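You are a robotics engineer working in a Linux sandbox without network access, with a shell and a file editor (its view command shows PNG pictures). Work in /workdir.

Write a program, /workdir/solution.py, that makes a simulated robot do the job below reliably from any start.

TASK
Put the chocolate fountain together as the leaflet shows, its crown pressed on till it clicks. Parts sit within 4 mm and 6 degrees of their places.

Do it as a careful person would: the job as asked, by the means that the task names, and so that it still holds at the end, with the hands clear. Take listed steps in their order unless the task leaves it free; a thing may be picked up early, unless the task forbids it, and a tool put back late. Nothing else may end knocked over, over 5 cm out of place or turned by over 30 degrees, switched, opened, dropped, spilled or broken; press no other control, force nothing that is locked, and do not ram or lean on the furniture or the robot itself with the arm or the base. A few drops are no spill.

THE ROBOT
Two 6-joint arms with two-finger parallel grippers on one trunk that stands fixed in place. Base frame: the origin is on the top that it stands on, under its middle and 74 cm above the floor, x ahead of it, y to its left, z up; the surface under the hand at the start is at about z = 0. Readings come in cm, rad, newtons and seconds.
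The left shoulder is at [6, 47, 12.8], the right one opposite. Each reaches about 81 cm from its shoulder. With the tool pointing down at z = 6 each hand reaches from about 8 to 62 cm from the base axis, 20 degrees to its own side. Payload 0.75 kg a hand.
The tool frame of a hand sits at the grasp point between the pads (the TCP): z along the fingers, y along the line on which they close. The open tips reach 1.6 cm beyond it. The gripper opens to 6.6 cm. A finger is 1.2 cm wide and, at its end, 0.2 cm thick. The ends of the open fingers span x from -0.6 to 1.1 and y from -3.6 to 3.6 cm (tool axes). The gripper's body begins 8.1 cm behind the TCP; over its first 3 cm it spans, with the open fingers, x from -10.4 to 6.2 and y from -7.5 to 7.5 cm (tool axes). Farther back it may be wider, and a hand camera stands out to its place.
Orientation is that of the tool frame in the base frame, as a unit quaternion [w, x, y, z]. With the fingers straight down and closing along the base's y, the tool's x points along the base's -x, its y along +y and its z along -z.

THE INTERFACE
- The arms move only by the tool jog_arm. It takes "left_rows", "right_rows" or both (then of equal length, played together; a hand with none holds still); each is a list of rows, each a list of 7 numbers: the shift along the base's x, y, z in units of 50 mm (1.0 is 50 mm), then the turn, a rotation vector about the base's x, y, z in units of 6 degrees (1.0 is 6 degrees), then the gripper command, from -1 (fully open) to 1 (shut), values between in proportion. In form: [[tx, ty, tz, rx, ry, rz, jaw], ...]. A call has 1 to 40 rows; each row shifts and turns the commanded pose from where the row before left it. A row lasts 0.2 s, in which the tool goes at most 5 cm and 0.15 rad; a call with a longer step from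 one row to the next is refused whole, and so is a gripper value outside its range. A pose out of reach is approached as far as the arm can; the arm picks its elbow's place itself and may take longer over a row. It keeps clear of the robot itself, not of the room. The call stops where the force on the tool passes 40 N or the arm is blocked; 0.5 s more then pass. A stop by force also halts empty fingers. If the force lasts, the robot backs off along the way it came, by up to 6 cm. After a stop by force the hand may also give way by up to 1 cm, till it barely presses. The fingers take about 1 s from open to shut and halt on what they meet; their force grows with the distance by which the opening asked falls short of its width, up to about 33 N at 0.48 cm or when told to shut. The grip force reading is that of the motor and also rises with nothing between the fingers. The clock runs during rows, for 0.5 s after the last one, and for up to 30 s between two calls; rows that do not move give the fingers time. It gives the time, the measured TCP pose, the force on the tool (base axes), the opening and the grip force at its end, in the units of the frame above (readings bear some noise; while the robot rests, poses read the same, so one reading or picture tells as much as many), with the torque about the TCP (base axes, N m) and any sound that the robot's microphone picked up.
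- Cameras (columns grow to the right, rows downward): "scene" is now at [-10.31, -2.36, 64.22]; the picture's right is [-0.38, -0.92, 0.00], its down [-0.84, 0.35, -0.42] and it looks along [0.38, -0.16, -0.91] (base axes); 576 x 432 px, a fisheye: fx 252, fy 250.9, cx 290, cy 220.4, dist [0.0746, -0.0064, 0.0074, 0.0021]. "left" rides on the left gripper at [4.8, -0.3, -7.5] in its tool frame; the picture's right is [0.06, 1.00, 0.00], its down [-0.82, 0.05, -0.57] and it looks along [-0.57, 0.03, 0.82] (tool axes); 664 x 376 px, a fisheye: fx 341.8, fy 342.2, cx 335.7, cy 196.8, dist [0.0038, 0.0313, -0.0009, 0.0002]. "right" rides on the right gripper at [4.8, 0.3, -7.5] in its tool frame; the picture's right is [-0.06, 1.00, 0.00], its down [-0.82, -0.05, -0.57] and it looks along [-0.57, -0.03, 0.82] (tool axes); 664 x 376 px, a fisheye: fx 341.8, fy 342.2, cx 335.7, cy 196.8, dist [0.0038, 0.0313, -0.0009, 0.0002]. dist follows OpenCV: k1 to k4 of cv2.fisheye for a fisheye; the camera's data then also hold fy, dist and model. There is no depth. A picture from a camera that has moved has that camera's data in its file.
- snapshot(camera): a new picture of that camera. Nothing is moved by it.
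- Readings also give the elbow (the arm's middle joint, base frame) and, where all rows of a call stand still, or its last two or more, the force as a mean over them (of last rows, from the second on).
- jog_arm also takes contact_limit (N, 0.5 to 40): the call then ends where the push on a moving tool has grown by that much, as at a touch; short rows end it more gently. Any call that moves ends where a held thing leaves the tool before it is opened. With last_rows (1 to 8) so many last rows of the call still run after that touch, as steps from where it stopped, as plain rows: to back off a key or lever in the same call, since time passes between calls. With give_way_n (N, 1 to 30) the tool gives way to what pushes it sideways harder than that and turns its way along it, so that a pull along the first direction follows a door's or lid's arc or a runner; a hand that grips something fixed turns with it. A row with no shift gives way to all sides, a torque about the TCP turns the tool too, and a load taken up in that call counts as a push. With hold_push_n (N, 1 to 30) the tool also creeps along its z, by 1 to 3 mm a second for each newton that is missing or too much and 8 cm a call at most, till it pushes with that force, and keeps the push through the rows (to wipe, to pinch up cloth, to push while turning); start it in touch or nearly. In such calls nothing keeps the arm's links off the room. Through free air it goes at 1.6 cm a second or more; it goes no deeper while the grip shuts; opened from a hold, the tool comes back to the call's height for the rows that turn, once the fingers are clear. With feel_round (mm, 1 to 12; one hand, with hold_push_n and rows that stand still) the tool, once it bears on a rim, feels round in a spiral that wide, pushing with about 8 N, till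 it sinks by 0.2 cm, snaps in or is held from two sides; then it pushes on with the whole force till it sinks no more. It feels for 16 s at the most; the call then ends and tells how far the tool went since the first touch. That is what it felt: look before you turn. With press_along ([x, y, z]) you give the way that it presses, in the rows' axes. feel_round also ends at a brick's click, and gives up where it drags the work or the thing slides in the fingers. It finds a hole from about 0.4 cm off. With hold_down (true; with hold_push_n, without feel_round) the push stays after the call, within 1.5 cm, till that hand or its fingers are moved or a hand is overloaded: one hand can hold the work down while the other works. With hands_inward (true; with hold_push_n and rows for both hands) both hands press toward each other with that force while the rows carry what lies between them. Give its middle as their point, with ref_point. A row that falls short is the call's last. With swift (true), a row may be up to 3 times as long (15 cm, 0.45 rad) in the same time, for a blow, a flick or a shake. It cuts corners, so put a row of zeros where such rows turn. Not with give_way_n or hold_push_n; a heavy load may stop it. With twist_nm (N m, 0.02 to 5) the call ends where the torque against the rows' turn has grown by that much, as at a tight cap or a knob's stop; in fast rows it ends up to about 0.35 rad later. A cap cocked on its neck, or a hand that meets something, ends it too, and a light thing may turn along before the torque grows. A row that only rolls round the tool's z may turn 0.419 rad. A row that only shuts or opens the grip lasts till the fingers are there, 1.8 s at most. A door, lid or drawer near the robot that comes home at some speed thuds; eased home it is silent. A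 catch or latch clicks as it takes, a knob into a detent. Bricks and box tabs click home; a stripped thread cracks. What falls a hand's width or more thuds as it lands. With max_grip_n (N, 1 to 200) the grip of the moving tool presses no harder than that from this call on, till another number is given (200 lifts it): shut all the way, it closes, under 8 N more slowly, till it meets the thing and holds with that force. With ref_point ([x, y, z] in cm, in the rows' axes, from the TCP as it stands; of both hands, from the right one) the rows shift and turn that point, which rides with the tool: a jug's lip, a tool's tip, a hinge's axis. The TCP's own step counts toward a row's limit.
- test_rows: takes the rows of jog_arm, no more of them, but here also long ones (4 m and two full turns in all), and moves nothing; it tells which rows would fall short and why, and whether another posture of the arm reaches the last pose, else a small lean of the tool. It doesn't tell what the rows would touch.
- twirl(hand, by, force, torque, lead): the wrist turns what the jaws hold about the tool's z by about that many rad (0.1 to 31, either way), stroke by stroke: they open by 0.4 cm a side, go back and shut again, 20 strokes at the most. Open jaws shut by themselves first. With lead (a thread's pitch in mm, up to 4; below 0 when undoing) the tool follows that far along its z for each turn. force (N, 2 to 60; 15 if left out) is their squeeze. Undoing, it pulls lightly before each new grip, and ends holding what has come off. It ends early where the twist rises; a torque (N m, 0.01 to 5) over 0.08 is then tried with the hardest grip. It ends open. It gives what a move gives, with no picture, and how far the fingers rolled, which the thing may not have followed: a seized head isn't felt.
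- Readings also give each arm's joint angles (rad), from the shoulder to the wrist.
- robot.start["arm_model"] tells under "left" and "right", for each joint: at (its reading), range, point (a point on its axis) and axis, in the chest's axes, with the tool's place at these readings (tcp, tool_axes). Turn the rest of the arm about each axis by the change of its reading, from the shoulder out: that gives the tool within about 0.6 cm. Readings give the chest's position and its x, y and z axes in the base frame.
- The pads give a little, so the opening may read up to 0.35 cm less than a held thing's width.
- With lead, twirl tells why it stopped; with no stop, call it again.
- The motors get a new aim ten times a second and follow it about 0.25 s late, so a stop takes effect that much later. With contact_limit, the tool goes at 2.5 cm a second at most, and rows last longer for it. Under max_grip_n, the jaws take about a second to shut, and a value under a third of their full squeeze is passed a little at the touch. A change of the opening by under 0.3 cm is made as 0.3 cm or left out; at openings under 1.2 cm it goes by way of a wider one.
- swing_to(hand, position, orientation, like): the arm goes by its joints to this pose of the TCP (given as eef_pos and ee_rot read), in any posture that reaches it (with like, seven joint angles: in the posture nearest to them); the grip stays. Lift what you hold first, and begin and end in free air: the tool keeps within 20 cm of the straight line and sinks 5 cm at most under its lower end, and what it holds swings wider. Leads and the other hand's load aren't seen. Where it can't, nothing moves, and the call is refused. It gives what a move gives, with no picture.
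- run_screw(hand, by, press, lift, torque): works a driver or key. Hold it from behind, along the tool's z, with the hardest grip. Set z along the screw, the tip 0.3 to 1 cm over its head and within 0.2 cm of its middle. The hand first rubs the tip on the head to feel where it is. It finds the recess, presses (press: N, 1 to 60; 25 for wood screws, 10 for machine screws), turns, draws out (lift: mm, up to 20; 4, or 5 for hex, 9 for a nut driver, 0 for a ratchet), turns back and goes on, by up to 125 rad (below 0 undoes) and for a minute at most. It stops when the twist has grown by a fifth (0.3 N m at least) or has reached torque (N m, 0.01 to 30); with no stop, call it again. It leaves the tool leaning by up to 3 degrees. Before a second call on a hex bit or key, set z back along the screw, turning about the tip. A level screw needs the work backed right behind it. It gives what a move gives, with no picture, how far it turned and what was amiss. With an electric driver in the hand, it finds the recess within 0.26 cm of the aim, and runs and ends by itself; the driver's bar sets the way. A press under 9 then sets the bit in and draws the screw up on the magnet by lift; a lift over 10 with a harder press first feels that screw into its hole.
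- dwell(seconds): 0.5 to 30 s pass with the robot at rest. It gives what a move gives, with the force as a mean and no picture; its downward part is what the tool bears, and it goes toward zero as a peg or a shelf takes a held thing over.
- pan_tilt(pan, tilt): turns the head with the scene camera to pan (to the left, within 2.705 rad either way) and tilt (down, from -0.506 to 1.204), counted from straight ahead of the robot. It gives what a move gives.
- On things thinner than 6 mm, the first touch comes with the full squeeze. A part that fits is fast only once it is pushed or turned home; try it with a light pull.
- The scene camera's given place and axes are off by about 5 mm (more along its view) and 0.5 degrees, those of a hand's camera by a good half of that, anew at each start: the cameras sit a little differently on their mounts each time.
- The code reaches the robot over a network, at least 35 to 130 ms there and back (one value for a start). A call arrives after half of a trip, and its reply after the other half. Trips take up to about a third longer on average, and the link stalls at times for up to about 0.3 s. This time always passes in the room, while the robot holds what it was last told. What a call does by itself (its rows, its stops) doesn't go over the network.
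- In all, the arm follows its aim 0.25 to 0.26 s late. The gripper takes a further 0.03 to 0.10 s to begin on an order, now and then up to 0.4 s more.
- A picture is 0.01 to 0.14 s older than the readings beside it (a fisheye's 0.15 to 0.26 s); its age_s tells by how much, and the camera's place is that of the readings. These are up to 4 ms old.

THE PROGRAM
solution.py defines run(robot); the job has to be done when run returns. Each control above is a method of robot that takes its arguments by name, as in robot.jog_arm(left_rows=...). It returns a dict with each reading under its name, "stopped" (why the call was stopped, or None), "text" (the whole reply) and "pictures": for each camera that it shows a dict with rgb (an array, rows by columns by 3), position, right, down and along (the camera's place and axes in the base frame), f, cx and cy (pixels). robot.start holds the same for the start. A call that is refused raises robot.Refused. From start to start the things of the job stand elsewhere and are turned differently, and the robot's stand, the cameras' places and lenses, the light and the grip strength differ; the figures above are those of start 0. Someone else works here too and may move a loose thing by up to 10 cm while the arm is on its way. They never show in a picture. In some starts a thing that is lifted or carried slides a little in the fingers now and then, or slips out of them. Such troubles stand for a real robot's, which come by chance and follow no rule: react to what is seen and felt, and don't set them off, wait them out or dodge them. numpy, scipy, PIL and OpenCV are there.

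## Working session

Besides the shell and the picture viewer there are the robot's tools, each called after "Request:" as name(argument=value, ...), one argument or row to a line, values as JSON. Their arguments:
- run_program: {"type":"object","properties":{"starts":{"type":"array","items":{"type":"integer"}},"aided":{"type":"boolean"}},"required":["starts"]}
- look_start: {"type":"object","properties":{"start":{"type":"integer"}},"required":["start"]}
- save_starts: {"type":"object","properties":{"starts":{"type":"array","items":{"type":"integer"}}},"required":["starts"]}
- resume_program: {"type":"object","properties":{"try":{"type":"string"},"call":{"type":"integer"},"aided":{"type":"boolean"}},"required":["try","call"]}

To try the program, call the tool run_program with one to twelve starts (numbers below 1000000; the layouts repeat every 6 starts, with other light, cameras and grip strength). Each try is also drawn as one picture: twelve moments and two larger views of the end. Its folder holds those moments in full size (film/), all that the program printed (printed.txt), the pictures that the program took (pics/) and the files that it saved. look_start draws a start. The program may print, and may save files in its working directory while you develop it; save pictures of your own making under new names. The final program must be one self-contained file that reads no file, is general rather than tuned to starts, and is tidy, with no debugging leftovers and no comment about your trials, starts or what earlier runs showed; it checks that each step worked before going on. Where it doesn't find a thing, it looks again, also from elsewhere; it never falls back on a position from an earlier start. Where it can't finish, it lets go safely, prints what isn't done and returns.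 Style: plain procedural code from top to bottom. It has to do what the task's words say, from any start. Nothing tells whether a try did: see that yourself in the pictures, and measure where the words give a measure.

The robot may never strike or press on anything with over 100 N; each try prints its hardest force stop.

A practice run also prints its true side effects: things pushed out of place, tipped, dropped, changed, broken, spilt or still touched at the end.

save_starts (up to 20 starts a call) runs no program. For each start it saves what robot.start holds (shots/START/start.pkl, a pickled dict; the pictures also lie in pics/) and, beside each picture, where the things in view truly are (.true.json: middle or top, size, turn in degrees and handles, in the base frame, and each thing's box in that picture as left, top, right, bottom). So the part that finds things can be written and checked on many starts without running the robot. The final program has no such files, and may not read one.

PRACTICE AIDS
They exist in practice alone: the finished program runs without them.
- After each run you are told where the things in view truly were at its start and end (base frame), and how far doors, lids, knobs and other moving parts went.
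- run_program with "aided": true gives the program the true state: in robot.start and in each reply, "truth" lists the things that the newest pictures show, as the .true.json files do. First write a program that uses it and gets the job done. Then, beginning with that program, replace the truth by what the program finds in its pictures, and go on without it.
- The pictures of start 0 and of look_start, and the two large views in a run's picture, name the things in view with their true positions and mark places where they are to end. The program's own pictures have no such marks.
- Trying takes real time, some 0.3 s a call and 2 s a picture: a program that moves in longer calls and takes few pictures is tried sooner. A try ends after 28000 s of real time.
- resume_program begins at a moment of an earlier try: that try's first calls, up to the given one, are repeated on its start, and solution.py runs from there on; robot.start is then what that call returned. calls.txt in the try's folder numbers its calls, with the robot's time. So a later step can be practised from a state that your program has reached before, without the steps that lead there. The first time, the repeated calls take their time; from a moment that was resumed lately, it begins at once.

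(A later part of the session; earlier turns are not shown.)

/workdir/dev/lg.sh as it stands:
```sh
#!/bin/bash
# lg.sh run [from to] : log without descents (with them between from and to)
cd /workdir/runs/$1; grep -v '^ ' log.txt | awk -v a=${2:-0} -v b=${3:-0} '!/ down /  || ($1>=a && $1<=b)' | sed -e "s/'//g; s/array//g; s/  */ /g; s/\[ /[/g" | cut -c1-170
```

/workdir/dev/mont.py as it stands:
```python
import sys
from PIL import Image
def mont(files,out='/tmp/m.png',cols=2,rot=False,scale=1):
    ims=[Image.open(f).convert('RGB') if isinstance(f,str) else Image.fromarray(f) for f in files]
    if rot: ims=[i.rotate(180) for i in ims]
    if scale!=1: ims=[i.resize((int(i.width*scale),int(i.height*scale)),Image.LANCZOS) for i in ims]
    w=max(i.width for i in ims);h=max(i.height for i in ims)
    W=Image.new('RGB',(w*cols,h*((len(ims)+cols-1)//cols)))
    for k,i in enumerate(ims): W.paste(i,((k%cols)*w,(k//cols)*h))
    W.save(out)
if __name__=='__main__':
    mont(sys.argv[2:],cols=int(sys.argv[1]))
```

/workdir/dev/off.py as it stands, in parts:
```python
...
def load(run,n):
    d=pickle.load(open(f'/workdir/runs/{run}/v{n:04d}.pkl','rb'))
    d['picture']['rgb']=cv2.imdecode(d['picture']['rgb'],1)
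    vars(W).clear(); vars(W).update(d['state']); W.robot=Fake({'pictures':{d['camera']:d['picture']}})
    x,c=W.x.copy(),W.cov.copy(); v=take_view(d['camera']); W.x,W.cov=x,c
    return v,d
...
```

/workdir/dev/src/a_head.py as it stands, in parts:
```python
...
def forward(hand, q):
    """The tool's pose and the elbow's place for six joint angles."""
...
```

View /workdir/start0/pics/000_scene.png

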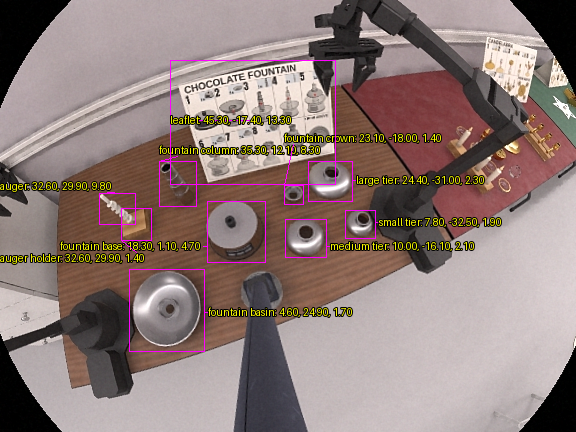

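```bash
cd /workdir/dev; ./lg.sh 016_start1 0 400 | cut -c1-150 | sed -n 20,260p
```

```text
7 go right [18.23 2.66 30.96] heading 135 lean 40 room 13.9 slack 0.21 keys 2 top 33 way room 13.9
9 look right [finge, base, basin, colum, crown] base d=[-0.2 -0.2 0. ] tilt 0.2/0 
10 go right [19.01 -2.18 22.05] heading 110 lean 55 room 12.5 slack 0.30 keys 2 top 29 way room 12.5
12 look right [finge, base, basin, colum] base d=[-0.09 -0.31 0.01] tilt 0.2/0 
13 go right [1.51 -17.86 24.99] heading 180 lean 40 room 9.4 slack 0.01 keys 2 top 25 way room 9.3
15 look right [mediu, small, crown] mediu d=[-0.23 -0.12 0. ] tilt 0.0/0 
16 go right [23.02 -34.34 22.82] heading 160 lean 45 room 3.0 slack 0.17 keys 2 top 25 way room 3.0
18 look right [large, base, basin, small, crown] large d=[-0.45 -0.17 -0. ] tilt 0.0/0 
19 go right [14.96 4.51 20.94] heading 155 lean 30 room 9.6 slack 0.09 keys 2 top 23 way room 3.8
21 look right [base, basin, mediu] base d=[-0.05 -0.33 0.01] tilt 0.2/0 
22 go right [24. -50. 33.] heading 180 lean 0 room 20.4 slack 0.22 keys 2 top 33 way room 9.6
24 go left [15.11 0.49 30.95] heading 225 lean 30 room 11.0 slack 0.12 keys 2 top 33 way room 11.0
26 look left [finge, base, basin, colum, crown] base d=[-0.08 -0.31 0.01] tilt 0.3/0 
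27 go left [19.16 8.63 22.14] heading 250 lean 55 room 4.1 slack 0.43 keys 2 top 30 way room 4.1
29 look left [finge, base, basin, colum, mediu, crown] base d=[-0.08 -0.3 0. ] tilt 0.2/0 
30 go left [24.68 13.1 24.23] heading 180 lean 20 room 8.1 slack 0.33 keys 2 top 24 way room 3.9
32 look left [colum, base, basin, crown] colum d=[-0.14 -0.29 0.01] tilt 0.1/0 
33 go left [9.39 25.15 22.89] heading 200 lean 45 room 7.5 slack 0.46 keys 2 top 25 way room 6.0
35 look left [basin, base, mediu] basin d=[-0.05 -0.16 -0.01] tilt 0.2/0 
36 go left [12.23 0.68 20.38] heading 205 lean 20 room 7.4 slack 0.03 keys 2 top 23 way room 7.3
38 look left [base, basin, colum, crown] base d=[-0.1 -0.19 0. ] tilt 0.1/0 
38 ===== basin t=46
39 go left [7.07 25.05 9.39] heading 200 lean 35 room 3.6 slack 0.32 keys 2 top 20 way room 5.9
41 look left [basin] basin d=[-0.11 -0.13 -0. ] tilt 0.2/0 
41 down [0.3 0.31 -4.56] [0.01 0.12 -0.13] owed 0.00 F [1.5, -3.0, 0.6]
42 down [0.11 -0.08 -3.02] [0.41 0.36 0.01] owed 0.16 F [-1.8, -0.6, 2.6]
43 down [0.01 0.03 -1.29] [0.24 0.36 -0.37] owed 0.13 F [1.0, -0.5, 2.0]
44 down [0.05 -0.07 -0.25] [0.17 -0.25 0.16] owed 0.04 F [-0.3, 0.3, 2.2]
45 down [0.02 -0.01 -0.09] [0.27 -0.14 0.13] owed 0.04 F [-1.3, -1.0, 2.7]
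46 down [-0.02 0.05 0.05] [0.23 -0.2 -0.1 ] owed 0.03 F [-0.7, -0.7, 2.5]
47 look left [basin] basin d=[-0.1 -0.14 -0.01] tilt 0.2/0 
47 down [-0.02 0.06 -2.79] [0.26 -0.21 -0.11] owed 0.00 F [-0.7, -0.7, 2.5]
48 down [0.01 -0.05 -1.98] [0.16 -0.41 0.14] owed 0.00 F [-0.1, -0.5, 1.9]
49 down [-0.03 -0.05 -1.24] [0.19 -0.39 0.07] owed 0.04 F [0.0, -1.3, 2.9]
50 down [0.06 -0.04 -0.43] [0.25 -0.5 0.02] owed 0.01 F [-0.1, 0.2, 1.7]
51 down [-0.16 -0.01 -0. ] [-0.07 0.12 -0.39] owed 0.00 F [0.5, 0.8, 1.8]
52 down [-0.07 0.01 0. ] [-0.08 0.12 -0.03] owed 0.03 F [1.0, 0.8, 0.8]
53 gripped 5.51 23.9 (([-0.05, 0.03, 0.02]), ([-0., 0., -0.]))
55 look left [basin] basin d=[-0.06 -0.13 -0.06] tilt 1.3/1 
56 go left [16.72 3.82 15.48] heading 248 lean 34 room 2.7 slack 0.17 keys 4 top 15 way room 3.6
57 down [-0.09 -0.07 -0.98] [-1.1 0.68 -0.4 ] owed 0.00 F [-1.3, 4.4, -3.7]
58 down [-0.07 0.43 -0.83] [-0.13 0.53 -0.35] owed 0.58 F [0.1, -0.8, -0.7]
59 down [0.15 0.13 -0.15] [-0.09 0.39 0.02] owed 0.32 F [1.2, -0.4, -1.1]
60 down [0.07 0.06 -0.05] [-0.09 0.42 0.18] owed 0.22 F [-1.2, -0.7, -0.3]
61 look left [basin, base] basin d=[-0.14 -0.14 -0.18] tilt 0.5/1 base d=[-0.14 -0.19 0. ] tilt 0.1/0 
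61 down [-0. 0.05 -1.52] [-0.02 0.48 0.16] owed 0.00 F [-1.2, -0.7, -0.3]
62 down [-0.02 -0.03 -0.69] [0.08 0.33 0.26] owed 0.00 F [-0.4, -0.6, -0.4]
63 down [-0.06 0.07 -0.19] [0.1 0.3 0.31] owed 0.01 F [0.0, -0.7, -1.6]
64 down [-0.01 -0.06 -0.01] [0.07 0.13 0.38] owed 0.00 F [0.1, -1.7, -1.4]
64 down [-0.02 -0.06 -1.41] [0.07 0.13 0.38] owed 0.00 F [0.1, -1.7, -1.4]
65 down [-0.03 -0.03 -1.07] [0.12 0.21 0.21] owed 0.04 F [-1.1, -0.5, -0.6]
66 down [-0. -0.05 -0.64] [0.14 0.18 0.25] owed 0.01 F [-0.2, 0.4, -0.3]
67 down [-0.04 0.04 -0.34] [0.25 0.22 0.25] owed 0.06 F [-0.3, -0.7, -1.2]
68 down [-0.01 0.01 -0.08] [0.26 0.2 0.27] owed 0.04 F [-0.2, -1.6, -1.1]
69 down [0.04 -0.01 0.06] [0.35 0.07 0.25] owed 0.02 F [0.3, -1.3, -0.4]
69 down [0.03 -0.01 -1.54] [0.35 0.07 0.25] owed 0.00 F [0.3, -1.3, -0.4]
70 down [-0.01 -0.04 -0.39] [0.35 0.17 0.04] owed 0.00 F [-0.5, -0.3, 0.1]
71 down [-0.01 -0.02 -0.07] [0.19 0.17 -0.03] owed 0.00 F [-0.5, -1.4, 0.0]
71 lowered 7.07
74 look left [basin] basin d=[-0.12 -0.19 -0.2 ] tilt 0.5/0 
74 placed 6.8 [0.04 0. 6.8 ] 0.49
74 ===== column t=85
75 go left [31.2 14.32 22.39] heading 208 lean 58 room 2.1 slack 0.26 keys 4 top 22 way room 4.1
77 look left [colum, basin, large, crown] colum d=[-0.11 -0.06 0.01] tilt 0.2/0 
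77 down [-0.06 0.64 -5.38] [0.55 -1.62 -1.13] owed 0.00 F [-5.2, 2.0, -1.0]
78 down [-0.01 0.34 -3.92] [1.24 -0.48 -0.08] owed 0.20 F [1.2, -1.4, 2.6]
79 down [-0.01 0.04 -2.08] [0.59 -0.02 0.19] owed 0.10 F [0.4, -1.3, 1.3]
80 down [-0.01 -0. -0.48] [0.2 0.19 -0.18] owed 0.04 F [0.1, 0.0, 2.2]
81 down [0.01 0.02 -0.08] [0.22 -0.08 -0.25] owed 0.00 F [0.6, -0.7, 2.2]
82 look left [colum, basin, large, crown] colum d=[-0.08 -0.01 0. ] tilt 0.2/0 
82 down [0.05 0.02 -2.94] [0.12 -0.2 -0.36] owed 0.00 F [0.6, -0.7, 2.2]
83 down [0.1 -0.03 -2.17] [0.03 -0.15 -0.28] owed 0.02 F [0.1, -0.8, 1.3]
84 down [0. 0.02 -1.3 ] [0.1 -0.16 -0.39] owed 0.00 F [0.4, -1.9, 1.8]
85 down [-0.03 0.03 -0.55] [0.09 -0.2 -0.2 ] owed 0.03 F [0.4, -1.4, 2.8]
86 down [-0.04 0.03 -0.3 ] [0.19 -0.19 -0.24] owed 0.11 F [1.2, -1.1, 2.2]
87 down [-0.02 0.02 0.07] [0.31 -0.18 -0.27] owed 0.00 F [0.2, -1.0, 1.6]
88 gripped 3.13 24.2 (([-0.02, -0.05, 0.17]), ([-0., -0., -0.]))
90 look left [colum, basin, large, crown] colum d=[-0.18 -0.06 -0.16] tilt 1.8/2 
91 go left [16.73 4.08 28.48] heading 248 lean 58 room 8.4 slack 0.31 keys 4 top 32 way room 2.8
92 down [-1.05 -0.43 -2.08] [-1.66 2.03 -0.58] owed 0.00 F [3.6, -4.5, -0.4]
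93 down [-0.24 -0.06 -1.87] [-0.78 0.85 -0.41] owed 0.00 F [3.6, -4.6, 0.2]
94 down [0.24 0.21 -1.31] [0.2 0.47 0.45] owed 0.14 F [2.1, -3.4, -0.5]
95 down [0.21 0.04 -0.75] [0.27 0.36 0.54] owed 0.23 F [0.8, -1.7, -0.3]
96 down [-0.03 0.11 -0.42] [0.53 0.53 -0. ] owed 0.46 F [-0.4, -0.9, -0.2]
97 down [0.01 0.07 -0.31] [0.4 0.44 -0.04] owed 0.66 F [-0.5, -0.3, -0.7]
98 down [-0.05 -0.02 0.08] [0.15 0.26 -0.09] owed 0.30 F [0.2, 0.2, 0.6]
99 look left [colum, basin, base, large, mediu, small, crown] colum d=[-0.13 -0.07 -0.13] tilt 0.9/0 basin d=[-0.13 -0.15 -0.12] tilt 0.2/0 
99 down [-0.23 -0.17 -1.07] [0.12 0.91 0.09] owed 0.00 F [0.2, 0.2, 0.6]
100 down [0.03 -0.13 -0.25] [-0.18 0.18 0.12] owed 0.00 F [-0.1, -0.4, 0.6]
101 down [-0.04 -0.1 -0.02] [-0.32 0.01 -0.04] owed 0.00 F [-0.3, 0.4, 0.4]
102 down [-0.07 -0.07 0.02] [-0.31 0. -0.04] owed 0.00 F [0.3, 0.8, 0.5]
103 down [-0.13 -0.04 0.07] [-0.38 0.01 -0.21] owed 0.00 F [0.0, 1.2, 1.0]
104 down [-0.15 -0.03 0.09] [-0.38 0.01 -0.21] owed 0.01 F [0.3, 0.2, -0.9]
105 down [-0.18 -0.04 0.18] [-0.4 0.05 -0.5 ] owed 0.00 F [0.9, 0.0, -0.2]
106 down [0.02 0.04 0.31] [-0.33 -0.04 -0.45] owed 0.00 F [1.4, -1.6, -0.5]
106 down [0.01 0.05 -1.09] [-0.33 -0.04 -0.45] owed 0.00 F [1.4, -1.6, -0.5]
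107 down [0.16 0.08 -0.88] [0.01 0.04 0.05] owed 0.20 F [-0.2, -1.5, 0.7]
108 down [0.24 0.11 -0.72] [0.27 0.14 0.37] owed 0.43 F [0.3, -0.6, 1.9]
109 down [0.32 0.26 -0.71] [0.82 -0.03 0.54] owed 0.83 F [-0.4, 0.1, 5.3]
110 down [0.35 0.31 -0.73] [1.06 -0.5 0.49] owed 1.14 F [-3.2, 0.8, 4.8]
111 down [0.23 0.38 -0.71] [1.15 -0.45 0.09] owed 1.43 F [-3.4, -0.4, 7.4]
112 down [0.17 0.24 -0.73] [0.82 -0.34 -0.06] owed 1.75 F [-2.6, -0.8, 9.4]
113 down [0.1 0.1 -0.72] [0.66 -0.2 -0.21] owed 2.04 F [-2.4, 0.0, 10.5]
114 down [0.11 0.08 -0.72] [0.57 -0.26 -0.17] owed 2.34 F [-3.8, 1.8, 11.6]
115 caught 2.35
116 down [-0.58 -1.27 -0.1 ] [-3.13 0.28 0.6 ] owed 0.00 F [-1.4, 2.0, -4.4]
117 down [-0.88 -0.22 -0.33] [-1.31 0.15 -0.94] owed 0.33 F [3.5, -3.2, -0.1]
118 down [-0.13 -0.08 -0.11] [-0.85 0.2 -0.31] owed 0.20 F [3.0, -4.0, 0.0]
119 down [0.15 0.03 0.05] [-0.24 -0.23 -0.27] owed 0.12 F [2.7, -4.3, 0.2]
120 look left [colum, basin, base, large, mediu, small, crown] colum d=[0.11 0.28 -0.09] tilt 0.8/4 basin d=[-0.1 -0.1 -0.12] tilt 0.2/0 
120 down [0.19 0.21 -1.21] [0.6 -0.56 -0.3 ] owed 0.00 F [2.7, -4.3, 0.2]
121 down [0.24 0.12 -0.77] [0.82 -0.01 0.55] owed 0.37 F [0.7, -3.5, -0.2]
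122 down [0. 0.07 -0.55] [0.7 0.45 0.32] owed 0.72 F [1.0, 0.2, -0.1]
123 down [-0.05 0. -0.28] [0.48 0.41 0.19] owed 0.52 F [0.1, -0.4, 1.0]
124 down [-0.14 0.05 -0.06] [0.29 0.33 -0.02] owed 0.30 F [1.3, -0.5, -0.9]
125 down [-0.17 0.06 -0.02] [0.31 0.4 -0.23] owed 0.30 F [1.2, -0.1, -0.9]
126 down [0.03 -0.04 0.1 ] [0.12 0.03 -0.11] owed 0.21 F [-0.5, -0.2, 0.0]
126 down [0.03 -0.04 -1.3 ] [0.12 0.03 -0.11] owed 0.00 F [-0.5, -0.2, 0.0]
127 down [0.17 -0.04 -0.96] [0.05 -0.41 -0.21] owed 0.04 F [-0.1, -0.2, 1.0]
128 down [0.28 0.24 -0.92] [0.62 -0.61 0.06] owed 0.40 F [0.0, 0.2, 3.5]
129 down [0.28 0.41 -0.94] [0.76 -0.72 -0.45] owed 0.81 F [0.8, -2.6, 8.2]
130 down [0.25 0.27 -0.94] [0.69 -0.33 -0.09] owed 1.11 F [0.4, -2.2, 7.3]
131 down [0.27 0.24 -0.94] [0.7 -0.25 0.05] owed 1.41 F [-1.4, -2.6, 10.7]
132 down [0.24 0.26 -0.93] [0.87 -0.03 0.37] owed 1.70 F [-2.2, -0.6, 9.4]
133 down [0.19 0.2 -0.92] [0.78 0.11 0.4 ] owed 2.00 F [-2.9, -0.4, 12.5]
134 caught 2.55
135 down [-0.47 -1.39 0.01] [-3.24 0.38 0.43] owed 0.00 F [-1.2, 1.1, -3.9]
136 look left [colum, base, large, mediu, crown] colum d=[0.29 0.61 -0.03] tilt 2.5/4 basin d=[-0.1 -0.09 -0.12] tilt 0.2/0 MISSING [basin]
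136 down [-0.37 -1.26 -1.17] [-2.47 -0.11 0.41] owed 0.00 F [-1.2, 1.1, -3.9]
137 down [-0.84 -0.09 -1.69] [-0.32 0.32 -0.71] owed 0.61 F [1.9, -1.1, -0.2]
138 down [-0.16 -0.07 -1.23] [-0.64 0.04 -0.5 ] owed 0.26 F [3.0, -4.1, -0.4]
139 down [0.04 -0.01 -0.61] [-0.17 0.11 -0.04] owed 0.26 F [2.5, -2.4, 0.8]
140 down [0.03 -0.01 -0.35] [-0.06 0.23 0.09] owed 0.46 F [2.6, -1.8, -0.3]
141 down [0.09 0.02 -0.23] [0.19 0.24 0.27] owed 0.60 F [1.2, -0.8, 1.1]
142 down [0.13 -0. -0.1 ] [0.21 0.31 0.42] owed 0.39 F [1.2, -0.9, 0.6]
143 down [0.09 0.03 -0.05] [0.21 0.31 0.43] owed 0.49 F [-0.4, -0.1, -0.4]
144 down [0.27 0.19 -0.04] [0.53 -0.17 0.4 ] owed 0.51 F [-0.8, -1.0, 1.1]
145 down [0.1 -0.15 0.22] [-0.35 -0.07 0.04] owed 0.28 F [-0.3, 0.4, -1.9]
146 down [0.07 -0.15 0.25] [-0.35 -0.07 0.04] owed 0.28 F [-2.1, 1.7, -2.2]
147 down [0.11 -0.08 0.35] [-0.44 -0.31 -0.1 ] owed 0.21 F [-3.2, 4.2, 0.0]
148 down [0.11 -0.06 0.35] [-0.4 -0.36 -0.16] owed 0.24 F [-2.7, 3.6, -1.4]
149 down [-0.11 0.04 0.34] [-0.17 0.04 -0.03] owed 0.28 F [-1.7, 1.2, -0.2]
150 down [-0.21 0.09 0.34] [-0.05 0.23 -0.14] owed 0.31 F [-1.1, 1.3, -0.6]
151 down [-0.27 0.18 0.36] [0.16 0.48 -0.08] owed 0.32 F [1.6, -1.3, 0.3]
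151 down [-0.28 0.19 -1.04] [0.16 0.48 -0.08] owed 0.00 F [1.6, -1.3, 0.3]
152 down [-0.19 0.41 -1.06] [0.71 0.32 -0.12] owed 0.42 F [1.6, -2.8, 3.8]
153 down [-0.1 0.39 -1.04] [1.16 0.1 -0.12] owed 0.80 F [2.6, -3.6, 4.0]
154 down [-0.05 0.35 -1.05] [1.24 -0.03 -0.35] owed 1.20 F [3.7, -3.8, 8.5]
155 down [-0.05 0.2 -1.05] [1.05 -0.03 -0.43] owed 1.50 F [0.5, -1.5, 8.1]
156 down [-0.08 0.06 -1.04] [0.75 0.16 -0.23] owed 1.80 F [0.8, 0.1, 9.6]
157 down [-0.08 0.01 -1.04] [0.56 0.16 -0.31] owed 2.09 F [1.1, 0.2, 11.1]
158 down [-0.05 0.02 -1.04] [0.57 0.05 -0.36] owed 2.39 F [-1.1, 2.1, 11.6]
159 caught 2.66
160 TROUBLE the column doesnt go in
162 go left [16.72 3.87 28.59] heading 248 lean 56 room 8.7 slack 0.29 keys 2 top 29 way room 3.0
163 down [-0.2 0.22 -1.78] [-0.03 0.08 -0.28] owed 0.00 F [2.7, -4.5, -0.2]
164 down [-0.03 0.05 -1. ] [0.05 0.08 -0.32] owed 0.02 F [3.5, -4.0, 0.0]
165 down [-0.03 0.11 -0.52] [0.46 0.24 -0.27] owed 0.17 F [2.5, -3.6, 0.3]
166 down [0. 0.08 -0.21] [0.47 0.22 -0.24] owed 0.15 F [1.8, -2.5, -1.3]
167 down [0.14 -0.05 -0.15] [0.25 0.09 0.12] owed 0.25 F [1.3, -2.1, -0.3]
168 down [0.13 0.07 -0.19] [0.63 0.27 0.47] owed 0.44 F [1.1, -1.1, 0.7]
169 down [0.2 -0.11 0.05] [0.05 0.02 0.27] owed 0.21 F [-1.7, 3.0, -2.9]
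170 down [0.17 -0.1 0.19] [-0.17 -0.12 0.28] owed 0.10 F [-2.0, 2.8, -3.4]
171 look left [colum, basin, base, large, mediu, small, crown] colum d=[0.13 0.97 0.12] tilt 2.2/9 basin d=[-0.11 -0.11 -0.11] tilt 0.3/0 
171 down [0.5 0.14 -1.71] [1.52 -1.61 0.22] owed 0.00 F [-2.0, 2.8, -3.4]
172 down [-0.22 -0.03 -1.04] [0.7 -0.45 -0.19] owed 0.08 F [-0.3, 2.1, -2.0]
173 down [-0.24 0.17 -0.6 ] [0.58 -0.31 -0.31] owed 0.42 F [0.5, -0.1, 0.8]
174 down [-0.19 0.11 -0.19] [0.43 0.13 -0.02] owed 0.28 F [0.8, 0.5, 0.4]
175 down [-0.09 0.04 0.13] [0.23 0.17 -0.02] owed 0.07 F [0.4, 0.0, 0.2]
176 down [-0.06 0.06 0.17] [0.22 0.1 -0.16] owed 0.05 F [2.1, -1.9, 1.4]
177 down [-0.05 0.16 0.17] [0.39 -0.05 -0.36] owed 0.08 F [3.2, -2.6, 3.7]
178 down [-0.07 0.09 0.16] [0.42 0.09 -0.43] owed 0.12 F [2.1, -2.8, 1.6]
179 down [0.03 0.02 0.16] [0.4 0.02 -0.22] owed 0.15 F [1.5, -1.3, 1.4]
179 down [0.02 0.02 -1.24] [0.4 0.02 -0.22] owed 0.00 F [1.5, -1.3, 1.4]
180 down [0.03 0.06 -1.24] [0.55 0.17 -0.02] owed 0.40 F [2.8, -2.0, 5.1]
181 down [0.07 0.17 -1.22] [0.77 -0.06 -0.19] owed 0.78 F [2.1, -0.8, 7.1]
182 down [0.1 0.22 -1.2 ] [0.81 -0.03 -0.1 ] owed 1.16 F [1.0, 1.6, 7.6]
183 down [0.13 0.32 -1.2 ] [1.01 -0.04 -0.02] owed 1.46 F [0.3, -0.1, 10.1]
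184 down [0.11 0.35 -1.22] [1.1 -0.1 0.1] owed 1.78 F [0.5, -1.6, 12.0]
185 down [0.01 0.23 -1.2 ] [0.85 0.11 -0.17] owed 2.07 F [1.1, -1.2, 13.5]
186 down [0.01 0.19 -1.19] [0.76 0.24 -0.15] owed 2.36 F [-0.2, -0.1, 13.7]
187 caught 2.82
188 down [0.18 -1.65 0.16] [-4.04 -0.32 0.79] owed 0.00 F [-1.5, 3.5, -3.7]
189 look left [colum, basin, base, mediu, crown] colum d=[0.25 1.27 0.23] tilt 3.1/6 basin d=[-0.12 -0.08 -0.1 ] tilt 0.4/0 
189 down [0.23 -1.38 -1.02] [-3. -0.61 0.84] owed 0.00 F [-1.5, 3.5, -3.7]
190 down [-0.16 -0.26 -1.44] [-0.92 -0.27 0.26] owed 0.52 F [-0.9, 1.8, -0.2]
191 down [-0.08 0.06 -0.81] [-0.23 0.06 0.23] owed 0.42 F [1.8, -0.2, -0.4]
192 down [-0.04 0.13 -0.53] [0.01 0.19 0.27] owed 0.74 F [0.9, -0.3, 1.1]
193 down [0.06 0.01 0.01] [-0.06 0.11 0.37] owed 0.36 F [0.5, -0.9, 0.7]
193 down [0.05 0.01 -1.39] [-0.06 0.11 0.37] owed 0.00 F [0.5, -0.9, 0.7]
194 down [0.05 0.34 -1.28] [0.52 0.22 0.12] owed 0.29 F [2.7, -1.4, 2.8]
195 down [0.09 0.4 -1.27] [0.91 0.21 -0.07] owed 0.69 F [2.4, -3.1, 6.2]
196 down [0.08 0.3 -1.29] [1.06 0.05 0.08] owed 1.11 F [0.8, -2.2, 7.7]
197 down [0.09 0.29 -1.28] [1.04 -0.02 -0.06] owed 1.40 F [2.0, -4.2, 10.4]
198 down [0.06 0.22 -1.29] [0.94 0.04 -0.18] owed 1.70 F [1.0, -1.5, 10.7]
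199 down [-0. 0.12 -1.28] [0.82 0.03 -0.09] owed 1.99 F [-0.6, 0.2, 11.9]
200 down [-0.07 -0.03 -1.27] [0.36 0.05 -0.07] owed 2.28 F [-1.4, 1.9, 13.8]
201 caught 2.87
202 down [-0. -1.72 -0.09] [-4.02 -0.38 0.57] owed 0.00 F [-2.3, 2.2, -3.8]
203 down [-0.5 -0.09 -0.63] [-0.99 0.26 -0.49] owed 0.64 F [1.0, -1.2, 0.7]
204 down [0.07 -0.01 0.01] [-0.69 -0.26 0.03] owed 0.28 F [2.5, -1.8, -0.2]
205 look left [colum, basin, large, mediu, crown] colum d=[0.42 1.7 0.14] tilt 0.4/12 basin d=[-0.1 -0.08 -0.1 ] tilt 0.5/0 
205 down [0.03 -0.01 -1.11] [-0.25 -0.33 -0.05] owed 0.00 F [2.5, -1.8, -0.2]
206 down [-0.02 0.12 -0.57] [0.18 -0.1 -0.05] owed 0.16 F [0.8, -1.3, 0.4]
207 down [0.1 0.04 -0.11] [0.15 -0.15 0.12] owed 0.08 F [1.2, -1.4, 0.5]
208 down [0.12 0.09 -0.06] [0.36 -0.09 0.36] owed 0.18 F [-0.5, -1.0, 0.3]
209 down [0.14 0.06 -0.01] [0.36 -0.1 0.36] owed 0.15 F [-0.4, -0.9, 0.2]
210 down [-0.07 -0.07 0.08] [0.03 0.31 0.27] owed 0.09 F [0.0, -0.5, -0.9]
211 down [-0.07 -0.05 0.1 ] [0.06 0.27 0.21] owed 0.10 F [1.1, -0.4, 0.1]
212 down [-0.18 0.04 0.11] [0.2 0.35 0.05] owed 0.12 F [-0.2, 0.3, -0.8]
213 down [-0.19 -0.05 0.25] [-0.04 0.44 -0.05] owed 0.01 F [1.7, -1.9, 1.1]
214 down [-0.14 0.07 0.24] [0.13 0.49 -0.27] owed 0.06 F [2.4, -1.4, 0.6]
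215 down [-0.05 0.05 0.23] [0.06 0.14 -0.63] owed 0.09 F [1.3, -1.1, 0.5]
215 down [-0.05 0.05 -1.17] [0.06 0.14 -0.63] owed 0.00 F [1.3, -1.1, 0.5]
216 down [0.01 0.11 -1.16] [0.23 0.06 -0.33] owed 0.40 F [1.7, -1.3, 2.1]
217 down [0.09 0.31 -1.14] [0.82 -0.07 -0.28] owed 0.77 F [2.8, -2.6, 5.9]
218 down [0.15 0.42 -1.13] [1.23 -0.13 -0.16] owed 1.17 F [2.1, -3.0, 7.3]
219 down [0.14 0.39 -1.12] [1.2 -0.09 -0.11] owed 1.46 F [1.8, -4.0, 10.3]
220 down [-0.02 0.02 -1.09] [0.69 -0.1 -0.18] owed 1.72 F [-0.1, 0.5, 10.8]
221 down [-0.06 -0.02 -1.08] [0.64 0.05 -0.06] owed 2.01 F [-0.3, 3.0, 11.3]
222 down [-0.06 0.01 -1.07] [0.47 -0.06 0.01] owed 2.31 F [-1.9, 5.0, 13.2]
223 caught 2.69
224 TROUBLE the column doesnt go in
226 go left [16.63 3.56 28.27] heading 240 lean 53 room 8.9 slack 0.30 keys 2 top 28 way room 2.9
227 down [0.57 0.1 -2.02] [0.45 -0.19 0.59] owed 0.00 F [-4.0, 4.0, -3.5]
228 down [-0.01 0.39 -1.81] [0.91 0.45 0.52] owed 0.59 F [0.1, 1.2, -0.1]
229 down [-0.16 0.07 -1.05] [0.25 0.29 -0.12] owed 0.38 F [-0.5, -0.7, 0.8]
230 down [-0.08 -0.02 -0.28] [0.23 0.24 -0.13] owed 0.24 F [-0.2, -0.5, 0.8]
231 down [-0.12 0.02 -0.09] [0.31 0.22 -0.29] owed 0.15 F [0.5, -1.8, 0.4]
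232 down [-0.08 -0.15 0.22] [0. 0.15 -0.39] owed 0.00 F [1.8, -1.1, 0.8]
233 look left [colum, basin, base, large, mediu, crown] colum d=[1.04 2.08 0.2 ] tilt 1.3/16 basin d=[-0.1 -0.1 -0.09] tilt 0.5/0 
233 down [-0.38 -0.06 -1.66] [0.78 1.03 -0.3 ] owed 0.00 F [1.8, -1.1, 0.8]
234 down [-0.27 0.02 -1. ] [0.69 0.59 -0.38] owed 0.09 F [0.8, 0.3, 1.7]
235 down [-0.13 -0.02 -0.27] [0.17 0.16 -0.36] owed 0.06 F [0.2, 0.6, -0.6]
236 down [-0.06 0.03 -0.18] [0.23 0.19 -0.26] owed 0.17 F [0.5, -0.7, -0.3]
237 down [-0.05 0.02 0. ] [0.11 0.29 -0.09] owed 0.09 F [1.5, -0.2, 1.2]
237 down [-0.06 0.01 -1.4 ] [0.11 0.29 -0.09] owed 0.00 F [1.5, -0.2, 1.2]
238 down [-0.01 0.23 -1.3 ] [0.64 0.21 -0.29] owed 0.30 F [1.5, 0.0, 2.9]
239 down [0.17 0.53 -1.31] [1.35 -0.18 -0.23] owed 0.71 F [3.4, -3.0, 6.6]
240 down [0.13 0.42 -1.27] [1.24 -0. -0.15] owed 1.07 F [1.2, -0.3, 8.9]
241 down [-0.04 0.13 -1.28] [0.87 0.33 -0.27] owed 1.38 F [1.4, 0.0, 9.7]
```

```bash
cd /workdir/dev; cat > /tmp/a.py <<'E'
import pickle,numpy as np
np.set_printoptions(precision=2,suppress=True,linewidth=200)
Q=pickle.load(open('../runs/017_start1/q.pkl','rb'))[0]
c=np.degrees([q[0] for q in Q]); r=np.degrees([q[1] for q in Q]); j=np.degrees([q[4] for q in Q])[:,[0,1,3,4,5,6]]
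print(r[0],j[0], Q[0][4])
for k in range(1,len(c)): print(k,c[k]-c[k-1],'|',r[k]-r[k-1],'|',j[k]-j[k-1],Q[k][2])
E
python3 /tmp/a.py
```

```text
[ -58.34   -4.15  102.84  -55.14   55.49 -104.85] [ 58.38  -4.01 102.62  55.12  55.52 104.91] [1.019, -0.07, 0.0, 1.791, 0.962, 0.969, 1.831]
1 [ 0.12  0.14 -0.14  0.2   0.2   0.2 ] | [ 0.04  0.09 -0.14  0.48  0.34  0.06] | [ 0.    0.    0.06 -0.52  0.06 -0.11] [-0.7, 2.0, -0.6]
2 [ 0.12  0.14 -0.14  0.2   0.2   0.2 ] | [-0.07 -0.05  0.05  0.15 -0.03  0.35] | [ 0.    0.   -0.06  0.    0.23 -0.4 ] [-1.0, 1.3, -0.2]
3 [ 0.12  0.14 -0.14  0.2   0.2   0.2 ] | [ 0.01  0.3  -0.07  0.11  0.54  0.21] | [ 0.    0.29  0.   -0.11  0.52 -0.17] [-1.6, 2.8, -1.9]
4 [ 0.12  0.14 -0.14  0.2   0.2   0.2 ] | [ 0.03  0.11 -0.03 -0.05  0.06  0.24] | [ 0.    0.11  0.   -0.11  0.   -0.23] [-2.0, 2.0, -0.7]
5 [ 0.12  0.14 -0.14  0.2   0.2   0.2 ] | [0.1  0.1  0.02 0.65 0.28 0.47] | [-0.06  0.11  0.   -0.57  0.29 -0.52] [-1.1, 3.2, -2.3]
6 [ 0.12  0.14 -0.14  0.2   0.2   0.2 ] | [ 0.    0.19 -0.06  0.17  0.12 -0.01] | [ 0.    0.17 -0.11 -0.11  0.17  0.  ] [-1.8, 3.2, -1.9]
7 [ 0.12  0.14 -0.14  0.2   0.2   0.2 ] | [ 0.11  0.1  -0.1  -0.07  0.13  0.19] | [-0.23  0.23 -0.23  0.    0.11 -0.06] [-3.6, 3.9, -2.8]
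8 [ 0.12  0.14 -0.14  0.2   0.2   0.2 ] | [ 0.23  0.23 -0.21  0.18  0.44  0.19] | [-0.17  0.11  0.   -0.11  0.4  -0.34] [-3.5, 3.5, -1.6]
9 [-0.12 -0.14  0.14 -0.2  -0.2  -0.2 ] | [ 0.04  0.   -0.   -0.01  0.03  0.03] | [ 0.    0.   -0.06 -0.06  0.    0.  ] [-1.7, 2.4, -1.6]
10 [-0.12 -0.14  0.14 -0.2  -0.2  -0.2 ] | [-0.01  0.04 -0.03 -0.01 -0.41  0.03] | [ 0.   0.   0.   0.  -0.4  0. ] [-0.6, 2.5, -0.8]
11 [-0.12 -0.14  0.14 -0.2  -0.2  -0.2 ] | [-0.01  0.03 -0.12  0.09 -0.25 -0.14] | [ 0.    0.    0.    0.   -0.4   0.11] [0.6, -0.4, -1.0]
12 [-0.12 -0.14  0.14 -0.2  -0.2  -0.2 ] | [ 0.04 -0.03  0.06 -0.37  0.1  -0.08] | [0.   0.   0.   0.29 0.23 0.11] [1.0, 0.5, -0.4]
13 [-0.12 -0.14  0.14 -0.2  -0.2  -0.2 ] | [-0.11 -0.05  0.   -0.25 -0.56 -0.63] | [ 0.   0.   0.   0.4 -0.4  0.4] [3.6, -3.1, 1.9]
14 [-0.12 -0.14  0.14 -0.2  -0.2  -0.2 ] | [-0.09  0.02  0.04 -0.21 -0.13  0.2 ] | [ 0.17  0.    0.    0.11 -0.34  0.  ] [2.5, -3.1, 0.3]
15 [-0.12 -0.14  0.14 -0.2  -0.2  -0.2 ] | [-0.02  0.03  0.07 -0.39  0.01 -0.05] | [0.   0.   0.06 0.4  0.   0.11] [2.9, -3.2, 0.7]
16 [-0.12 -0.14  0.14 -0.2  -0.2  -0.2 ] | [-0.18 -0.36  0.28  0.05 -0.35 -0.42] | [ 0.11 -0.23  0.23  0.06 -0.17  0.29] [4.0, -4.3, 0.6]
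17 [-0.12 -0.14  0.14 -0.2  -0.2  -0.2 ] | [-0.05 -0.06  0.16 -0.39 -0.15 -0.1 ] | [ 0.11 -0.17  0.17  0.34 -0.23  0.17] [3.6, -4.0, 0.3]
18 [-0.12 -0.14  0.14 -0.2  -0.2  -0.2 ] | [-0.13 -0.3   0.28 -0.05 -0.23 -0.07] | [ 0.06 -0.23  0.23  0.   -0.17  0.  ] [2.8, -4.0, 0.3]
19 [-0.12 -0.14  0.14 -0.2  -0.2  -0.2 ] | [-0.17 -0.01  0.02 -0.18 -0.3  -0.47] | [ 0.23 -0.11  0.    0.06 -0.29  0.63] [3.6, -4.0, 1.9]
20 [-0.12 -0.14  0.14 -0.2  -0.2  -0.2 ] | [-0.3  -0.01 -0.07  0.13 -0.08 -0.64] | [ 0.29  0.    0.11  0.   -0.23  0.57] [3.5, -2.3, -1.7]
21 [-0.12 -0.14  0.14 -0.2  -0.2  -0.2 ] | [-0.02 -0.23  0.42 -0.94 -0.38  0.24] | [ 0.   -0.17  0.17  0.74 -0.17 -0.06] [2.4, -3.8, 1.8]
22 [-0.12 -0.14  0.14 -0.2  -0.2  -0.2 ] | [-0.12 -0.02  0.09  0.04 -0.17 -0.13] | [ 0.11 -0.11  0.23  0.17 -0.34  0.  ] [3.0, -3.6, 0.9]
23 [ 0.12  0.14 -0.14  0.2   0.2   0.2 ] | [ 0.03 -0.06  0.09 -0.18  0.    0.05] | [0.   0.   0.06 0.   0.   0.  ] [2.9, -3.1, 1.2]
24 [ 0.12  0.14 -0.14  0.2   0.2   0.2 ] | [-0.    0.03 -0.06  0.42  0.43 -0.01] | [ 0.    0.    0.   -0.29  0.4   0.  ] [0.2, 0.3, -1.2]
25 [ 0.12  0.14 -0.14  0.2   0.2   0.2 ] | [-0.02 -0.04  0.02  0.01 -0.01 -0.03] | [0.   0.   0.   0.   0.11 0.  ] [0.3, -1.2, -0.7]
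26 [ 0.12  0.14 -0.14  0.2   0.2   0.2 ] | [-0.05 -0.02 -0.    0.58  0.34  0.07] | [ 0.    0.    0.   -0.52  0.4  -0.23] [-1.8, 0.5, -1.7]
27 [ 0.12  0.14 -0.14  0.2   0.2   0.2 ] | [ 0.04  0.03 -0.05 -0.05  0.15  0.27] | [ 0.    0.   -0.06  0.    0.   -0.17] [-2.0, 1.0, -0.5]
28 [ 0.12  0.14 -0.14  0.2   0.2   0.2 ] | [ 0.03 -0.03 -0.11  0.4   0.38  0.48] | [ 0.    0.    0.   -0.29  0.4  -0.63] [-2.7, 2.3, -2.4]
29 [ 0.12  0.14 -0.14  0.2   0.2   0.2 ] | [ 0.14  0.11 -0.14 -0.01  0.13  0.06] | [-0.11  0.   -0.23  0.    0.    0.  ] [-2.5, 2.9, -1.9]
30 [ 0.12  0.14 -0.14  0.2   0.2   0.2 ] | [ 0.15 -0.02 -0.05  0.16  0.17  0.03] | [-0.17  0.23 -0.17 -0.23  0.52 -0.11] [-1.7, 3.1, -1.0]
31 [ 0.12  0.14 -0.14  0.2   0.2   0.2 ] | [ 0.1   0.33 -0.3   0.22  0.32  0.4 ] | [-0.11  0.06 -0.11 -0.29  0.   -0.29] [-3.9, 3.9, -2.2]
32 [ 0.12  0.14 -0.14  0.2   0.2   0.2 ] | [ 0.21 -0.01 -0.06  0.07  0.08  0.1 ] | [-0.23  0.    0.    0.    0.11 -0.11] [-2.5, 3.1, -1.9]
33 [ 0.12  0.14 -0.14  0.2   0.2   0.2 ] | [-0.06  0.07 -0.08  0.56  0.05  0.15] | [ 0.    0.23 -0.23 -0.4   0.17 -0.29] [-2.8, 2.4, -0.9]
34 [ 0.12  0.14 -0.14  0.2   0.2   0.2 ] | [ 0.19  0.03 -0.02 -0.06  0.35  0.33] | [-0.06  0.    0.   -0.11  0.29 -0.17] [-1.6, 2.6, -0.6]
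35 [ 0.12  0.14 -0.14  0.2   0.2   0.2 ] | [ 0.09  0.22 -0.09 -0.05  0.09  0.12] | [-0.11  0.17 -0.06  0.    0.11 -0.11] [-3.0, 2.4, -1.6]
36 [ 0.12  0.14 -0.14  0.2   0.2   0.2 ] | [ 0.11 -0.03 -0.03  0.31  0.02  0.37] | [-0.11  0.   -0.11 -0.29  0.   -0.4 ] [-1.9, 2.8, -1.5]
37 [-0.36 -0.42  0.42 -0.6  -0.6  -0.6 ] | [ 0.    0.03 -0.08 -0.06 -0.1  -0.01] | [ 0.    0.    0.    0.11 -0.11  0.  ] [-0.3, 1.7, 0.4]
38 [-0.36 -0.42  0.42 -0.6  -0.6  -0.6 ] | [-0.09  0.01  0.03 -0.27 -0.83 -1.35] | [ 0.    0.    0.    0.29 -0.69  1.2 ] [1.1, -0.5, -0.8]
39 [-0.36 -0.42  0.42 -0.6  -0.6  -0.6 ] | [-0.38 -0.24  0.17 -0.7  -0.65 -0.33] | [ 0.4  -0.17  0.17  0.69 -0.8   0.4 ] [3.3, -4.1, 0.9]
40 [-0.36 -0.42  0.42 -0.6  -0.6  -0.6 ] | [-0.22 -0.55  0.79 -1.14 -0.7   0.03] | [ 0.29 -0.63  0.74  1.03 -0.57  0.17] [1.8, -2.6, 1.6]
41 [ 0.72  0.84 -0.84  1.2   1.2   1.2 ] | [ 0.14 -0.02  0.    0.62  1.08  0.72] | [-0.17  0.    0.   -0.63  1.09 -0.8 ] [-2.5, 3.1, -1.1]
42 [ 0.72  0.84 -0.84  1.2   1.2   1.2 ] | [ 0.75  1.03 -1.15  1.58  1.83  0.92] | [-0.69  1.03 -1.15 -1.66  1.72 -0.8 ] [-3.1, 3.5, -2.6]
```

```bash
cd /workdir/dev; cat > /tmp/a.py <<'E'
exec(open('off.py').read())
for st in (0,1):
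  for i,Q in enumerate(pickle.load(open(f'../runs/017_start{st}/q.pkl','rb'))):
    hand='left' if i<3 else 'right'
    c=np.array([q[0] for q in Q]); r=np.array([q[1] for q in Q]); j=np.array([q[4] for q in Q])[:,[0,1,3,4,5,6]]
    j=j*np.sign((j*r).mean(0)); j[:,1]=np.array([q[4] for q in Q])[:,1]
    d=np.degrees(r-j); P=np.array([forward(hand,a)[0][:3,3]-forward(hand,b)[0][:3,3] for a,b in zip(r,j)])
    print(st,i,'mean',d.mean(0),'sd',d.std(0),'tcp sd',P.std(0).round(3))
Q=pickle.load(open(f'../runs/017_start1/q.pkl','rb'))[0]
c=np.array([q[0] for q in Q]); r=np.array([q[1] for q in Q]); j=np.array([q[4] for q in Q])[:,[0,1,3,4,5,6]]*[-1,1,1,-1,1,-1]
for k in range(len(c)): print(k,np.degrees(c[k]-j[k]),np.degrees(r[k]-j[k]),forward('left',r[k])[0][:3,3]-forward('left',j[k])[0][:3,3])
E
python3 /tmp/a.py
```

```text
Traceback (most recent call last):
  File "/tmp/a.py", line 1, in <module>
    exec(open('off.py').read())
    ~~~~^^^^^^^^^^^^^^^^^^^^^^^
  File "<string>", line 3, in <module>
ModuleNotFoundError: No module named 'mont'
```

```bash
cd /workdir/dev; PYTHONPATH=. python3 /tmp/a.py
```

```text
Traceback (most recent call last):
  File "/tmp/a.py", line 1, in <module>
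    exec(open('off.py').read())
    ~~~~^^^^^^^^^^^^^^^^^^^^^^^
  File "<string>", line 2, in <module>
  File "<string>", line 14, in <module>
ModuleNotFoundError: No module named 'cv2'
```

```bash
cd /workdir/dev; cp /tmp/a.py t8.py; python3 t8.py
```

```text
0 0 mean [ 0.03 -0.12  0.09  0.06  0.05 -0.08] sd [0.04 0.04 0.06 0.09 0.07 0.08] tcp sd [0.03 0.02 0.04]
0 1 mean [ 0.03 -0.08  0.04  0.04  0.08 -0.05] sd [0.05 0.06 0.1  0.06 0.1  0.05] tcp sd [0.03 0.02 0.03]
0 2 mean [ 0.03 -0.09  0.05  0.04  0.04 -0.06] sd [0.06 0.06 0.04 0.06 0.05 0.08] tcp sd [0.02 0.02 0.02]
0 3 mean [-0.02 -0.1   0.07 -0.07  0.04  0.1 ] sd [0.04 0.04 0.06 0.09 0.06 0.09] tcp sd [0.03 0.01 0.04]
1 0 mean [ 0.03 -0.09  0.07  0.04  0.07 -0.06] sd [0.04 0.05 0.07 0.08 0.08 0.09] tcp sd [0.03 0.02 0.04]
1 1 mean [ 0.03 -0.09  0.06  0.03  0.05 -0.04] sd [0.03 0.05 0.08 0.07 0.07 0.07] tcp sd [0.03 0.02 0.03]
1 2 mean [ 0.03 -0.11  0.04  0.05  0.03 -0.09] sd [0.07 0.06 0.04 0.06 0.05 0.09] tcp sd [0.02 0.02 0.02]
1 3 mean [-0.03 -0.12  0.08 -0.06  0.06  0.07] sd [0.04 0.05 0.07 0.08 0.07 0.08] tcp sd [0.03 0.02 0.03]
0 [ 0.15 -0.25  0.08  0.15  0.11  0.22] [ 0.04 -0.14  0.22 -0.02 -0.03  0.06] [-0.01  0.08 -0.04]
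1 [ 0.27 -0.11 -0.11 -0.17  0.25  0.3 ] [ 0.08 -0.04  0.03 -0.06  0.25 -0.  ] [-0.03  0.07  0.01]
2 [ 0.39  0.03 -0.2   0.03  0.22  0.1 ] [ 0.01 -0.09  0.13  0.09 -0.01 -0.06] [-0.01  0.06 -0.04]
3 [ 0.51 -0.12 -0.34  0.12 -0.1   0.13] [ 0.02 -0.08  0.06  0.09  0.01 -0.02] [ 0.    0.05 -0.  ]
4 [ 0.63 -0.09 -0.48  0.2   0.1   0.1 ] [ 0.05 -0.09  0.03 -0.08  0.07 -0.01] [-0.01  0.04  0.06]
5 [ 0.69 -0.07 -0.62 -0.17  0.02 -0.22] [ 0.1  -0.1   0.05 -0.    0.06 -0.05] [0.04 0.06 0.04]
6 [ 0.81 -0.1  -0.64 -0.08  0.05 -0.02] [ 0.1  -0.09  0.11  0.05  0.01 -0.06] [ 0.05  0.07 -0.02]
7 [ 0.71 -0.19 -0.55  0.12  0.13  0.13] [-0.02 -0.21  0.24 -0.02  0.02  0.07] [-0.08  0.1   0.  ]
8 [ 0.65 -0.16 -0.69  0.2  -0.07 -0.02] [ 0.04 -0.1   0.03  0.04  0.06 -0.08] [0.   0.05 0.04]
9 [ 0.53 -0.3  -0.5  -0.06 -0.27 -0.22] [ 0.08 -0.1   0.08 -0.02  0.09 -0.06] [0.01 0.07 0.02]
10 [ 0.41 -0.44 -0.36 -0.26 -0.07 -0.42] [ 0.07 -0.06  0.06 -0.03  0.08 -0.03] [0.01 0.05 0.01]
11 [ 0.29 -0.58 -0.22 -0.46  0.13 -0.5 ] [ 0.06 -0.03 -0.07  0.05  0.24 -0.06] [-0.01  0.05  0.04]
12 [ 0.17 -0.72 -0.08 -0.37 -0.3  -0.59] [ 0.1  -0.06 -0.01 -0.03  0.11 -0.03] [0.04 0.05 0.05]
13 [ 0.05 -0.86  0.06 -0.17 -0.1  -0.39] [-0.01 -0.11 -0.    0.13 -0.05 -0.26] [0.01 0.03 0.06]
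14 [ 0.11 -1.    0.2  -0.25  0.05 -0.59] [ 0.07 -0.1   0.03  0.03  0.17 -0.06] [-0.01  0.08  0.03]
15 [-0.01 -1.14  0.29 -0.05 -0.15 -0.67] [ 0.06 -0.06  0.04  0.04  0.18  0.01] [-0.02  0.07 -0.  ]
16 [-0.02 -1.05  0.2  -0.2  -0.18 -0.59] [-0.01 -0.19  0.09  0.14  0.   -0.12] [-0.03  0.08  0.05]
17 [-0.03 -1.02  0.17 -0.05 -0.15 -0.61] [ 0.06 -0.08  0.09  0.1   0.08 -0.05] [ 0.01  0.07 -0.03]
18 [-0.09 -0.93  0.08 -0.25 -0.18 -0.81] [-0.02 -0.15  0.14  0.05  0.02 -0.13] [-0.06  0.07  0.  ]
19 [ 0.02 -0.96  0.22 -0.39 -0.09 -0.38] [ 0.04 -0.05  0.16 -0.07  0.01  0.03] [-0.01  0.05 -0.06]
20 [ 0.19 -1.1   0.24 -0.59 -0.06 -0.01] [ 0.02 -0.06 -0.02  0.06  0.15 -0.03] [-0.02  0.04  0.04]
21 [ 0.07 -1.06  0.21 -0.05 -0.09 -0.27] [ 0.01 -0.11  0.22 -0.14 -0.06  0.15] [-0.04  0.05 -0.03]
22 [ 0.06 -1.09  0.12 -0.08  0.05 -0.47] [ 0.01 -0.02  0.08  0.07  0.12  0.02] [-0.03  0.05 -0.06]
23 [ 0.18 -0.95 -0.08  0.12  0.25 -0.27] [ 0.04 -0.09  0.11 -0.11  0.12  0.07] [-0.05  0.06  0.01]
24 [ 0.3  -0.81 -0.22  0.04  0.05 -0.07] [ 0.03 -0.06  0.04  0.02  0.15  0.06] [-0.03  0.06  0.  ]
25 [ 0.42 -0.67 -0.36  0.24  0.14  0.13] [ 0.01 -0.1   0.07  0.03  0.03  0.03] [-0.02  0.05  0.02]
26 [ 0.54 -0.53 -0.5  -0.08 -0.06  0.1 ] [-0.04 -0.12  0.06  0.1  -0.03 -0.12] [-0.03  0.04  0.02]
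27 [ 0.66 -0.39 -0.58  0.12  0.14  0.13] [ 0.01 -0.09  0.07  0.04  0.12 -0.03] [-0.05  0.06 -0.  ]
28 [ 0.78 -0.25 -0.72  0.03 -0.07 -0.3 ] [ 0.03 -0.12 -0.04  0.16  0.1  -0.18] [0.01 0.06 0.07]
29 [ 0.79 -0.11 -0.63  0.23  0.13 -0.1 ] [ 0.06 -0.01  0.05  0.15  0.23 -0.11] [-0.01  0.08 -0.08]
30 [ 0.74 -0.2  -0.6   0.2  -0.18 -0.01] [ 0.03 -0.26  0.17  0.08 -0.12 -0.2 ] [0.01 0.09 0.06]
31 [ 0.74 -0.12 -0.62  0.12  0.02 -0.1 ] [ 0.02  0.02 -0.01  0.02  0.2  -0.09] [-0.03  0.04 -0.03]
32 [ 0.63  0.02 -0.76  0.32  0.1  -0.02] [ 0.    0.01 -0.07  0.08  0.16 -0.1 ] [-0.03  0.02  0.01]
33 [ 0.75 -0.07 -0.67  0.12  0.13 -0.1 ] [-0.06 -0.15  0.08  0.24  0.04 -0.23] [-0.06  0.08  0.  ]
34 [ 0.81  0.07 -0.81  0.2   0.05 -0.07] [ 0.07 -0.12  0.06  0.07  0.1  -0.08] [0.01 0.08 0.03]
35 [ 0.82  0.04 -0.9   0.4   0.13  0.01] [ 0.04 -0.07  0.02  0.03  0.08 -0.07] [0.   0.05 0.03]
36 [ 0.83  0.18 -0.92  0.32  0.33 -0.19] [ 0.04 -0.1   0.1   0.05  0.1  -0.1 ] [-0.02  0.08 -0.01]
37 [ 0.47 -0.24 -0.5  -0.17 -0.15 -0.79] [ 0.04 -0.07  0.03  0.1   0.11 -0.11] [0.   0.06 0.  ]
38 [ 0.11 -0.66 -0.08 -0.48 -0.07 -0.19] [-0.04 -0.06  0.06  0.12 -0.04 -0.26] [-0.02  0.03 -0.02]
39 [ 0.15 -0.91  0.17 -0.4   0.14 -0.39] [-0.02 -0.13  0.06  0.11  0.12 -0.19] [-0.06  0.07  0.02]
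40 [ 0.07 -0.7  -0.16  0.04  0.11 -0.81] [ 0.05 -0.05  0.1   0.   -0.01  0.01] [ 0.02  0.04 -0.03]
41 [ 0.62  0.14 -1.    0.61  0.22 -0.42] [ 0.02 -0.07  0.1  -0.01 -0.02 -0.07] [-0.    0.04 -0.01]
42 [ 0.65 -0.05 -0.69  0.14 -0.3  -0.02] [ 0.09 -0.07  0.1  -0.09  0.08  0.04] [0.01 0.06 0.  ]
```

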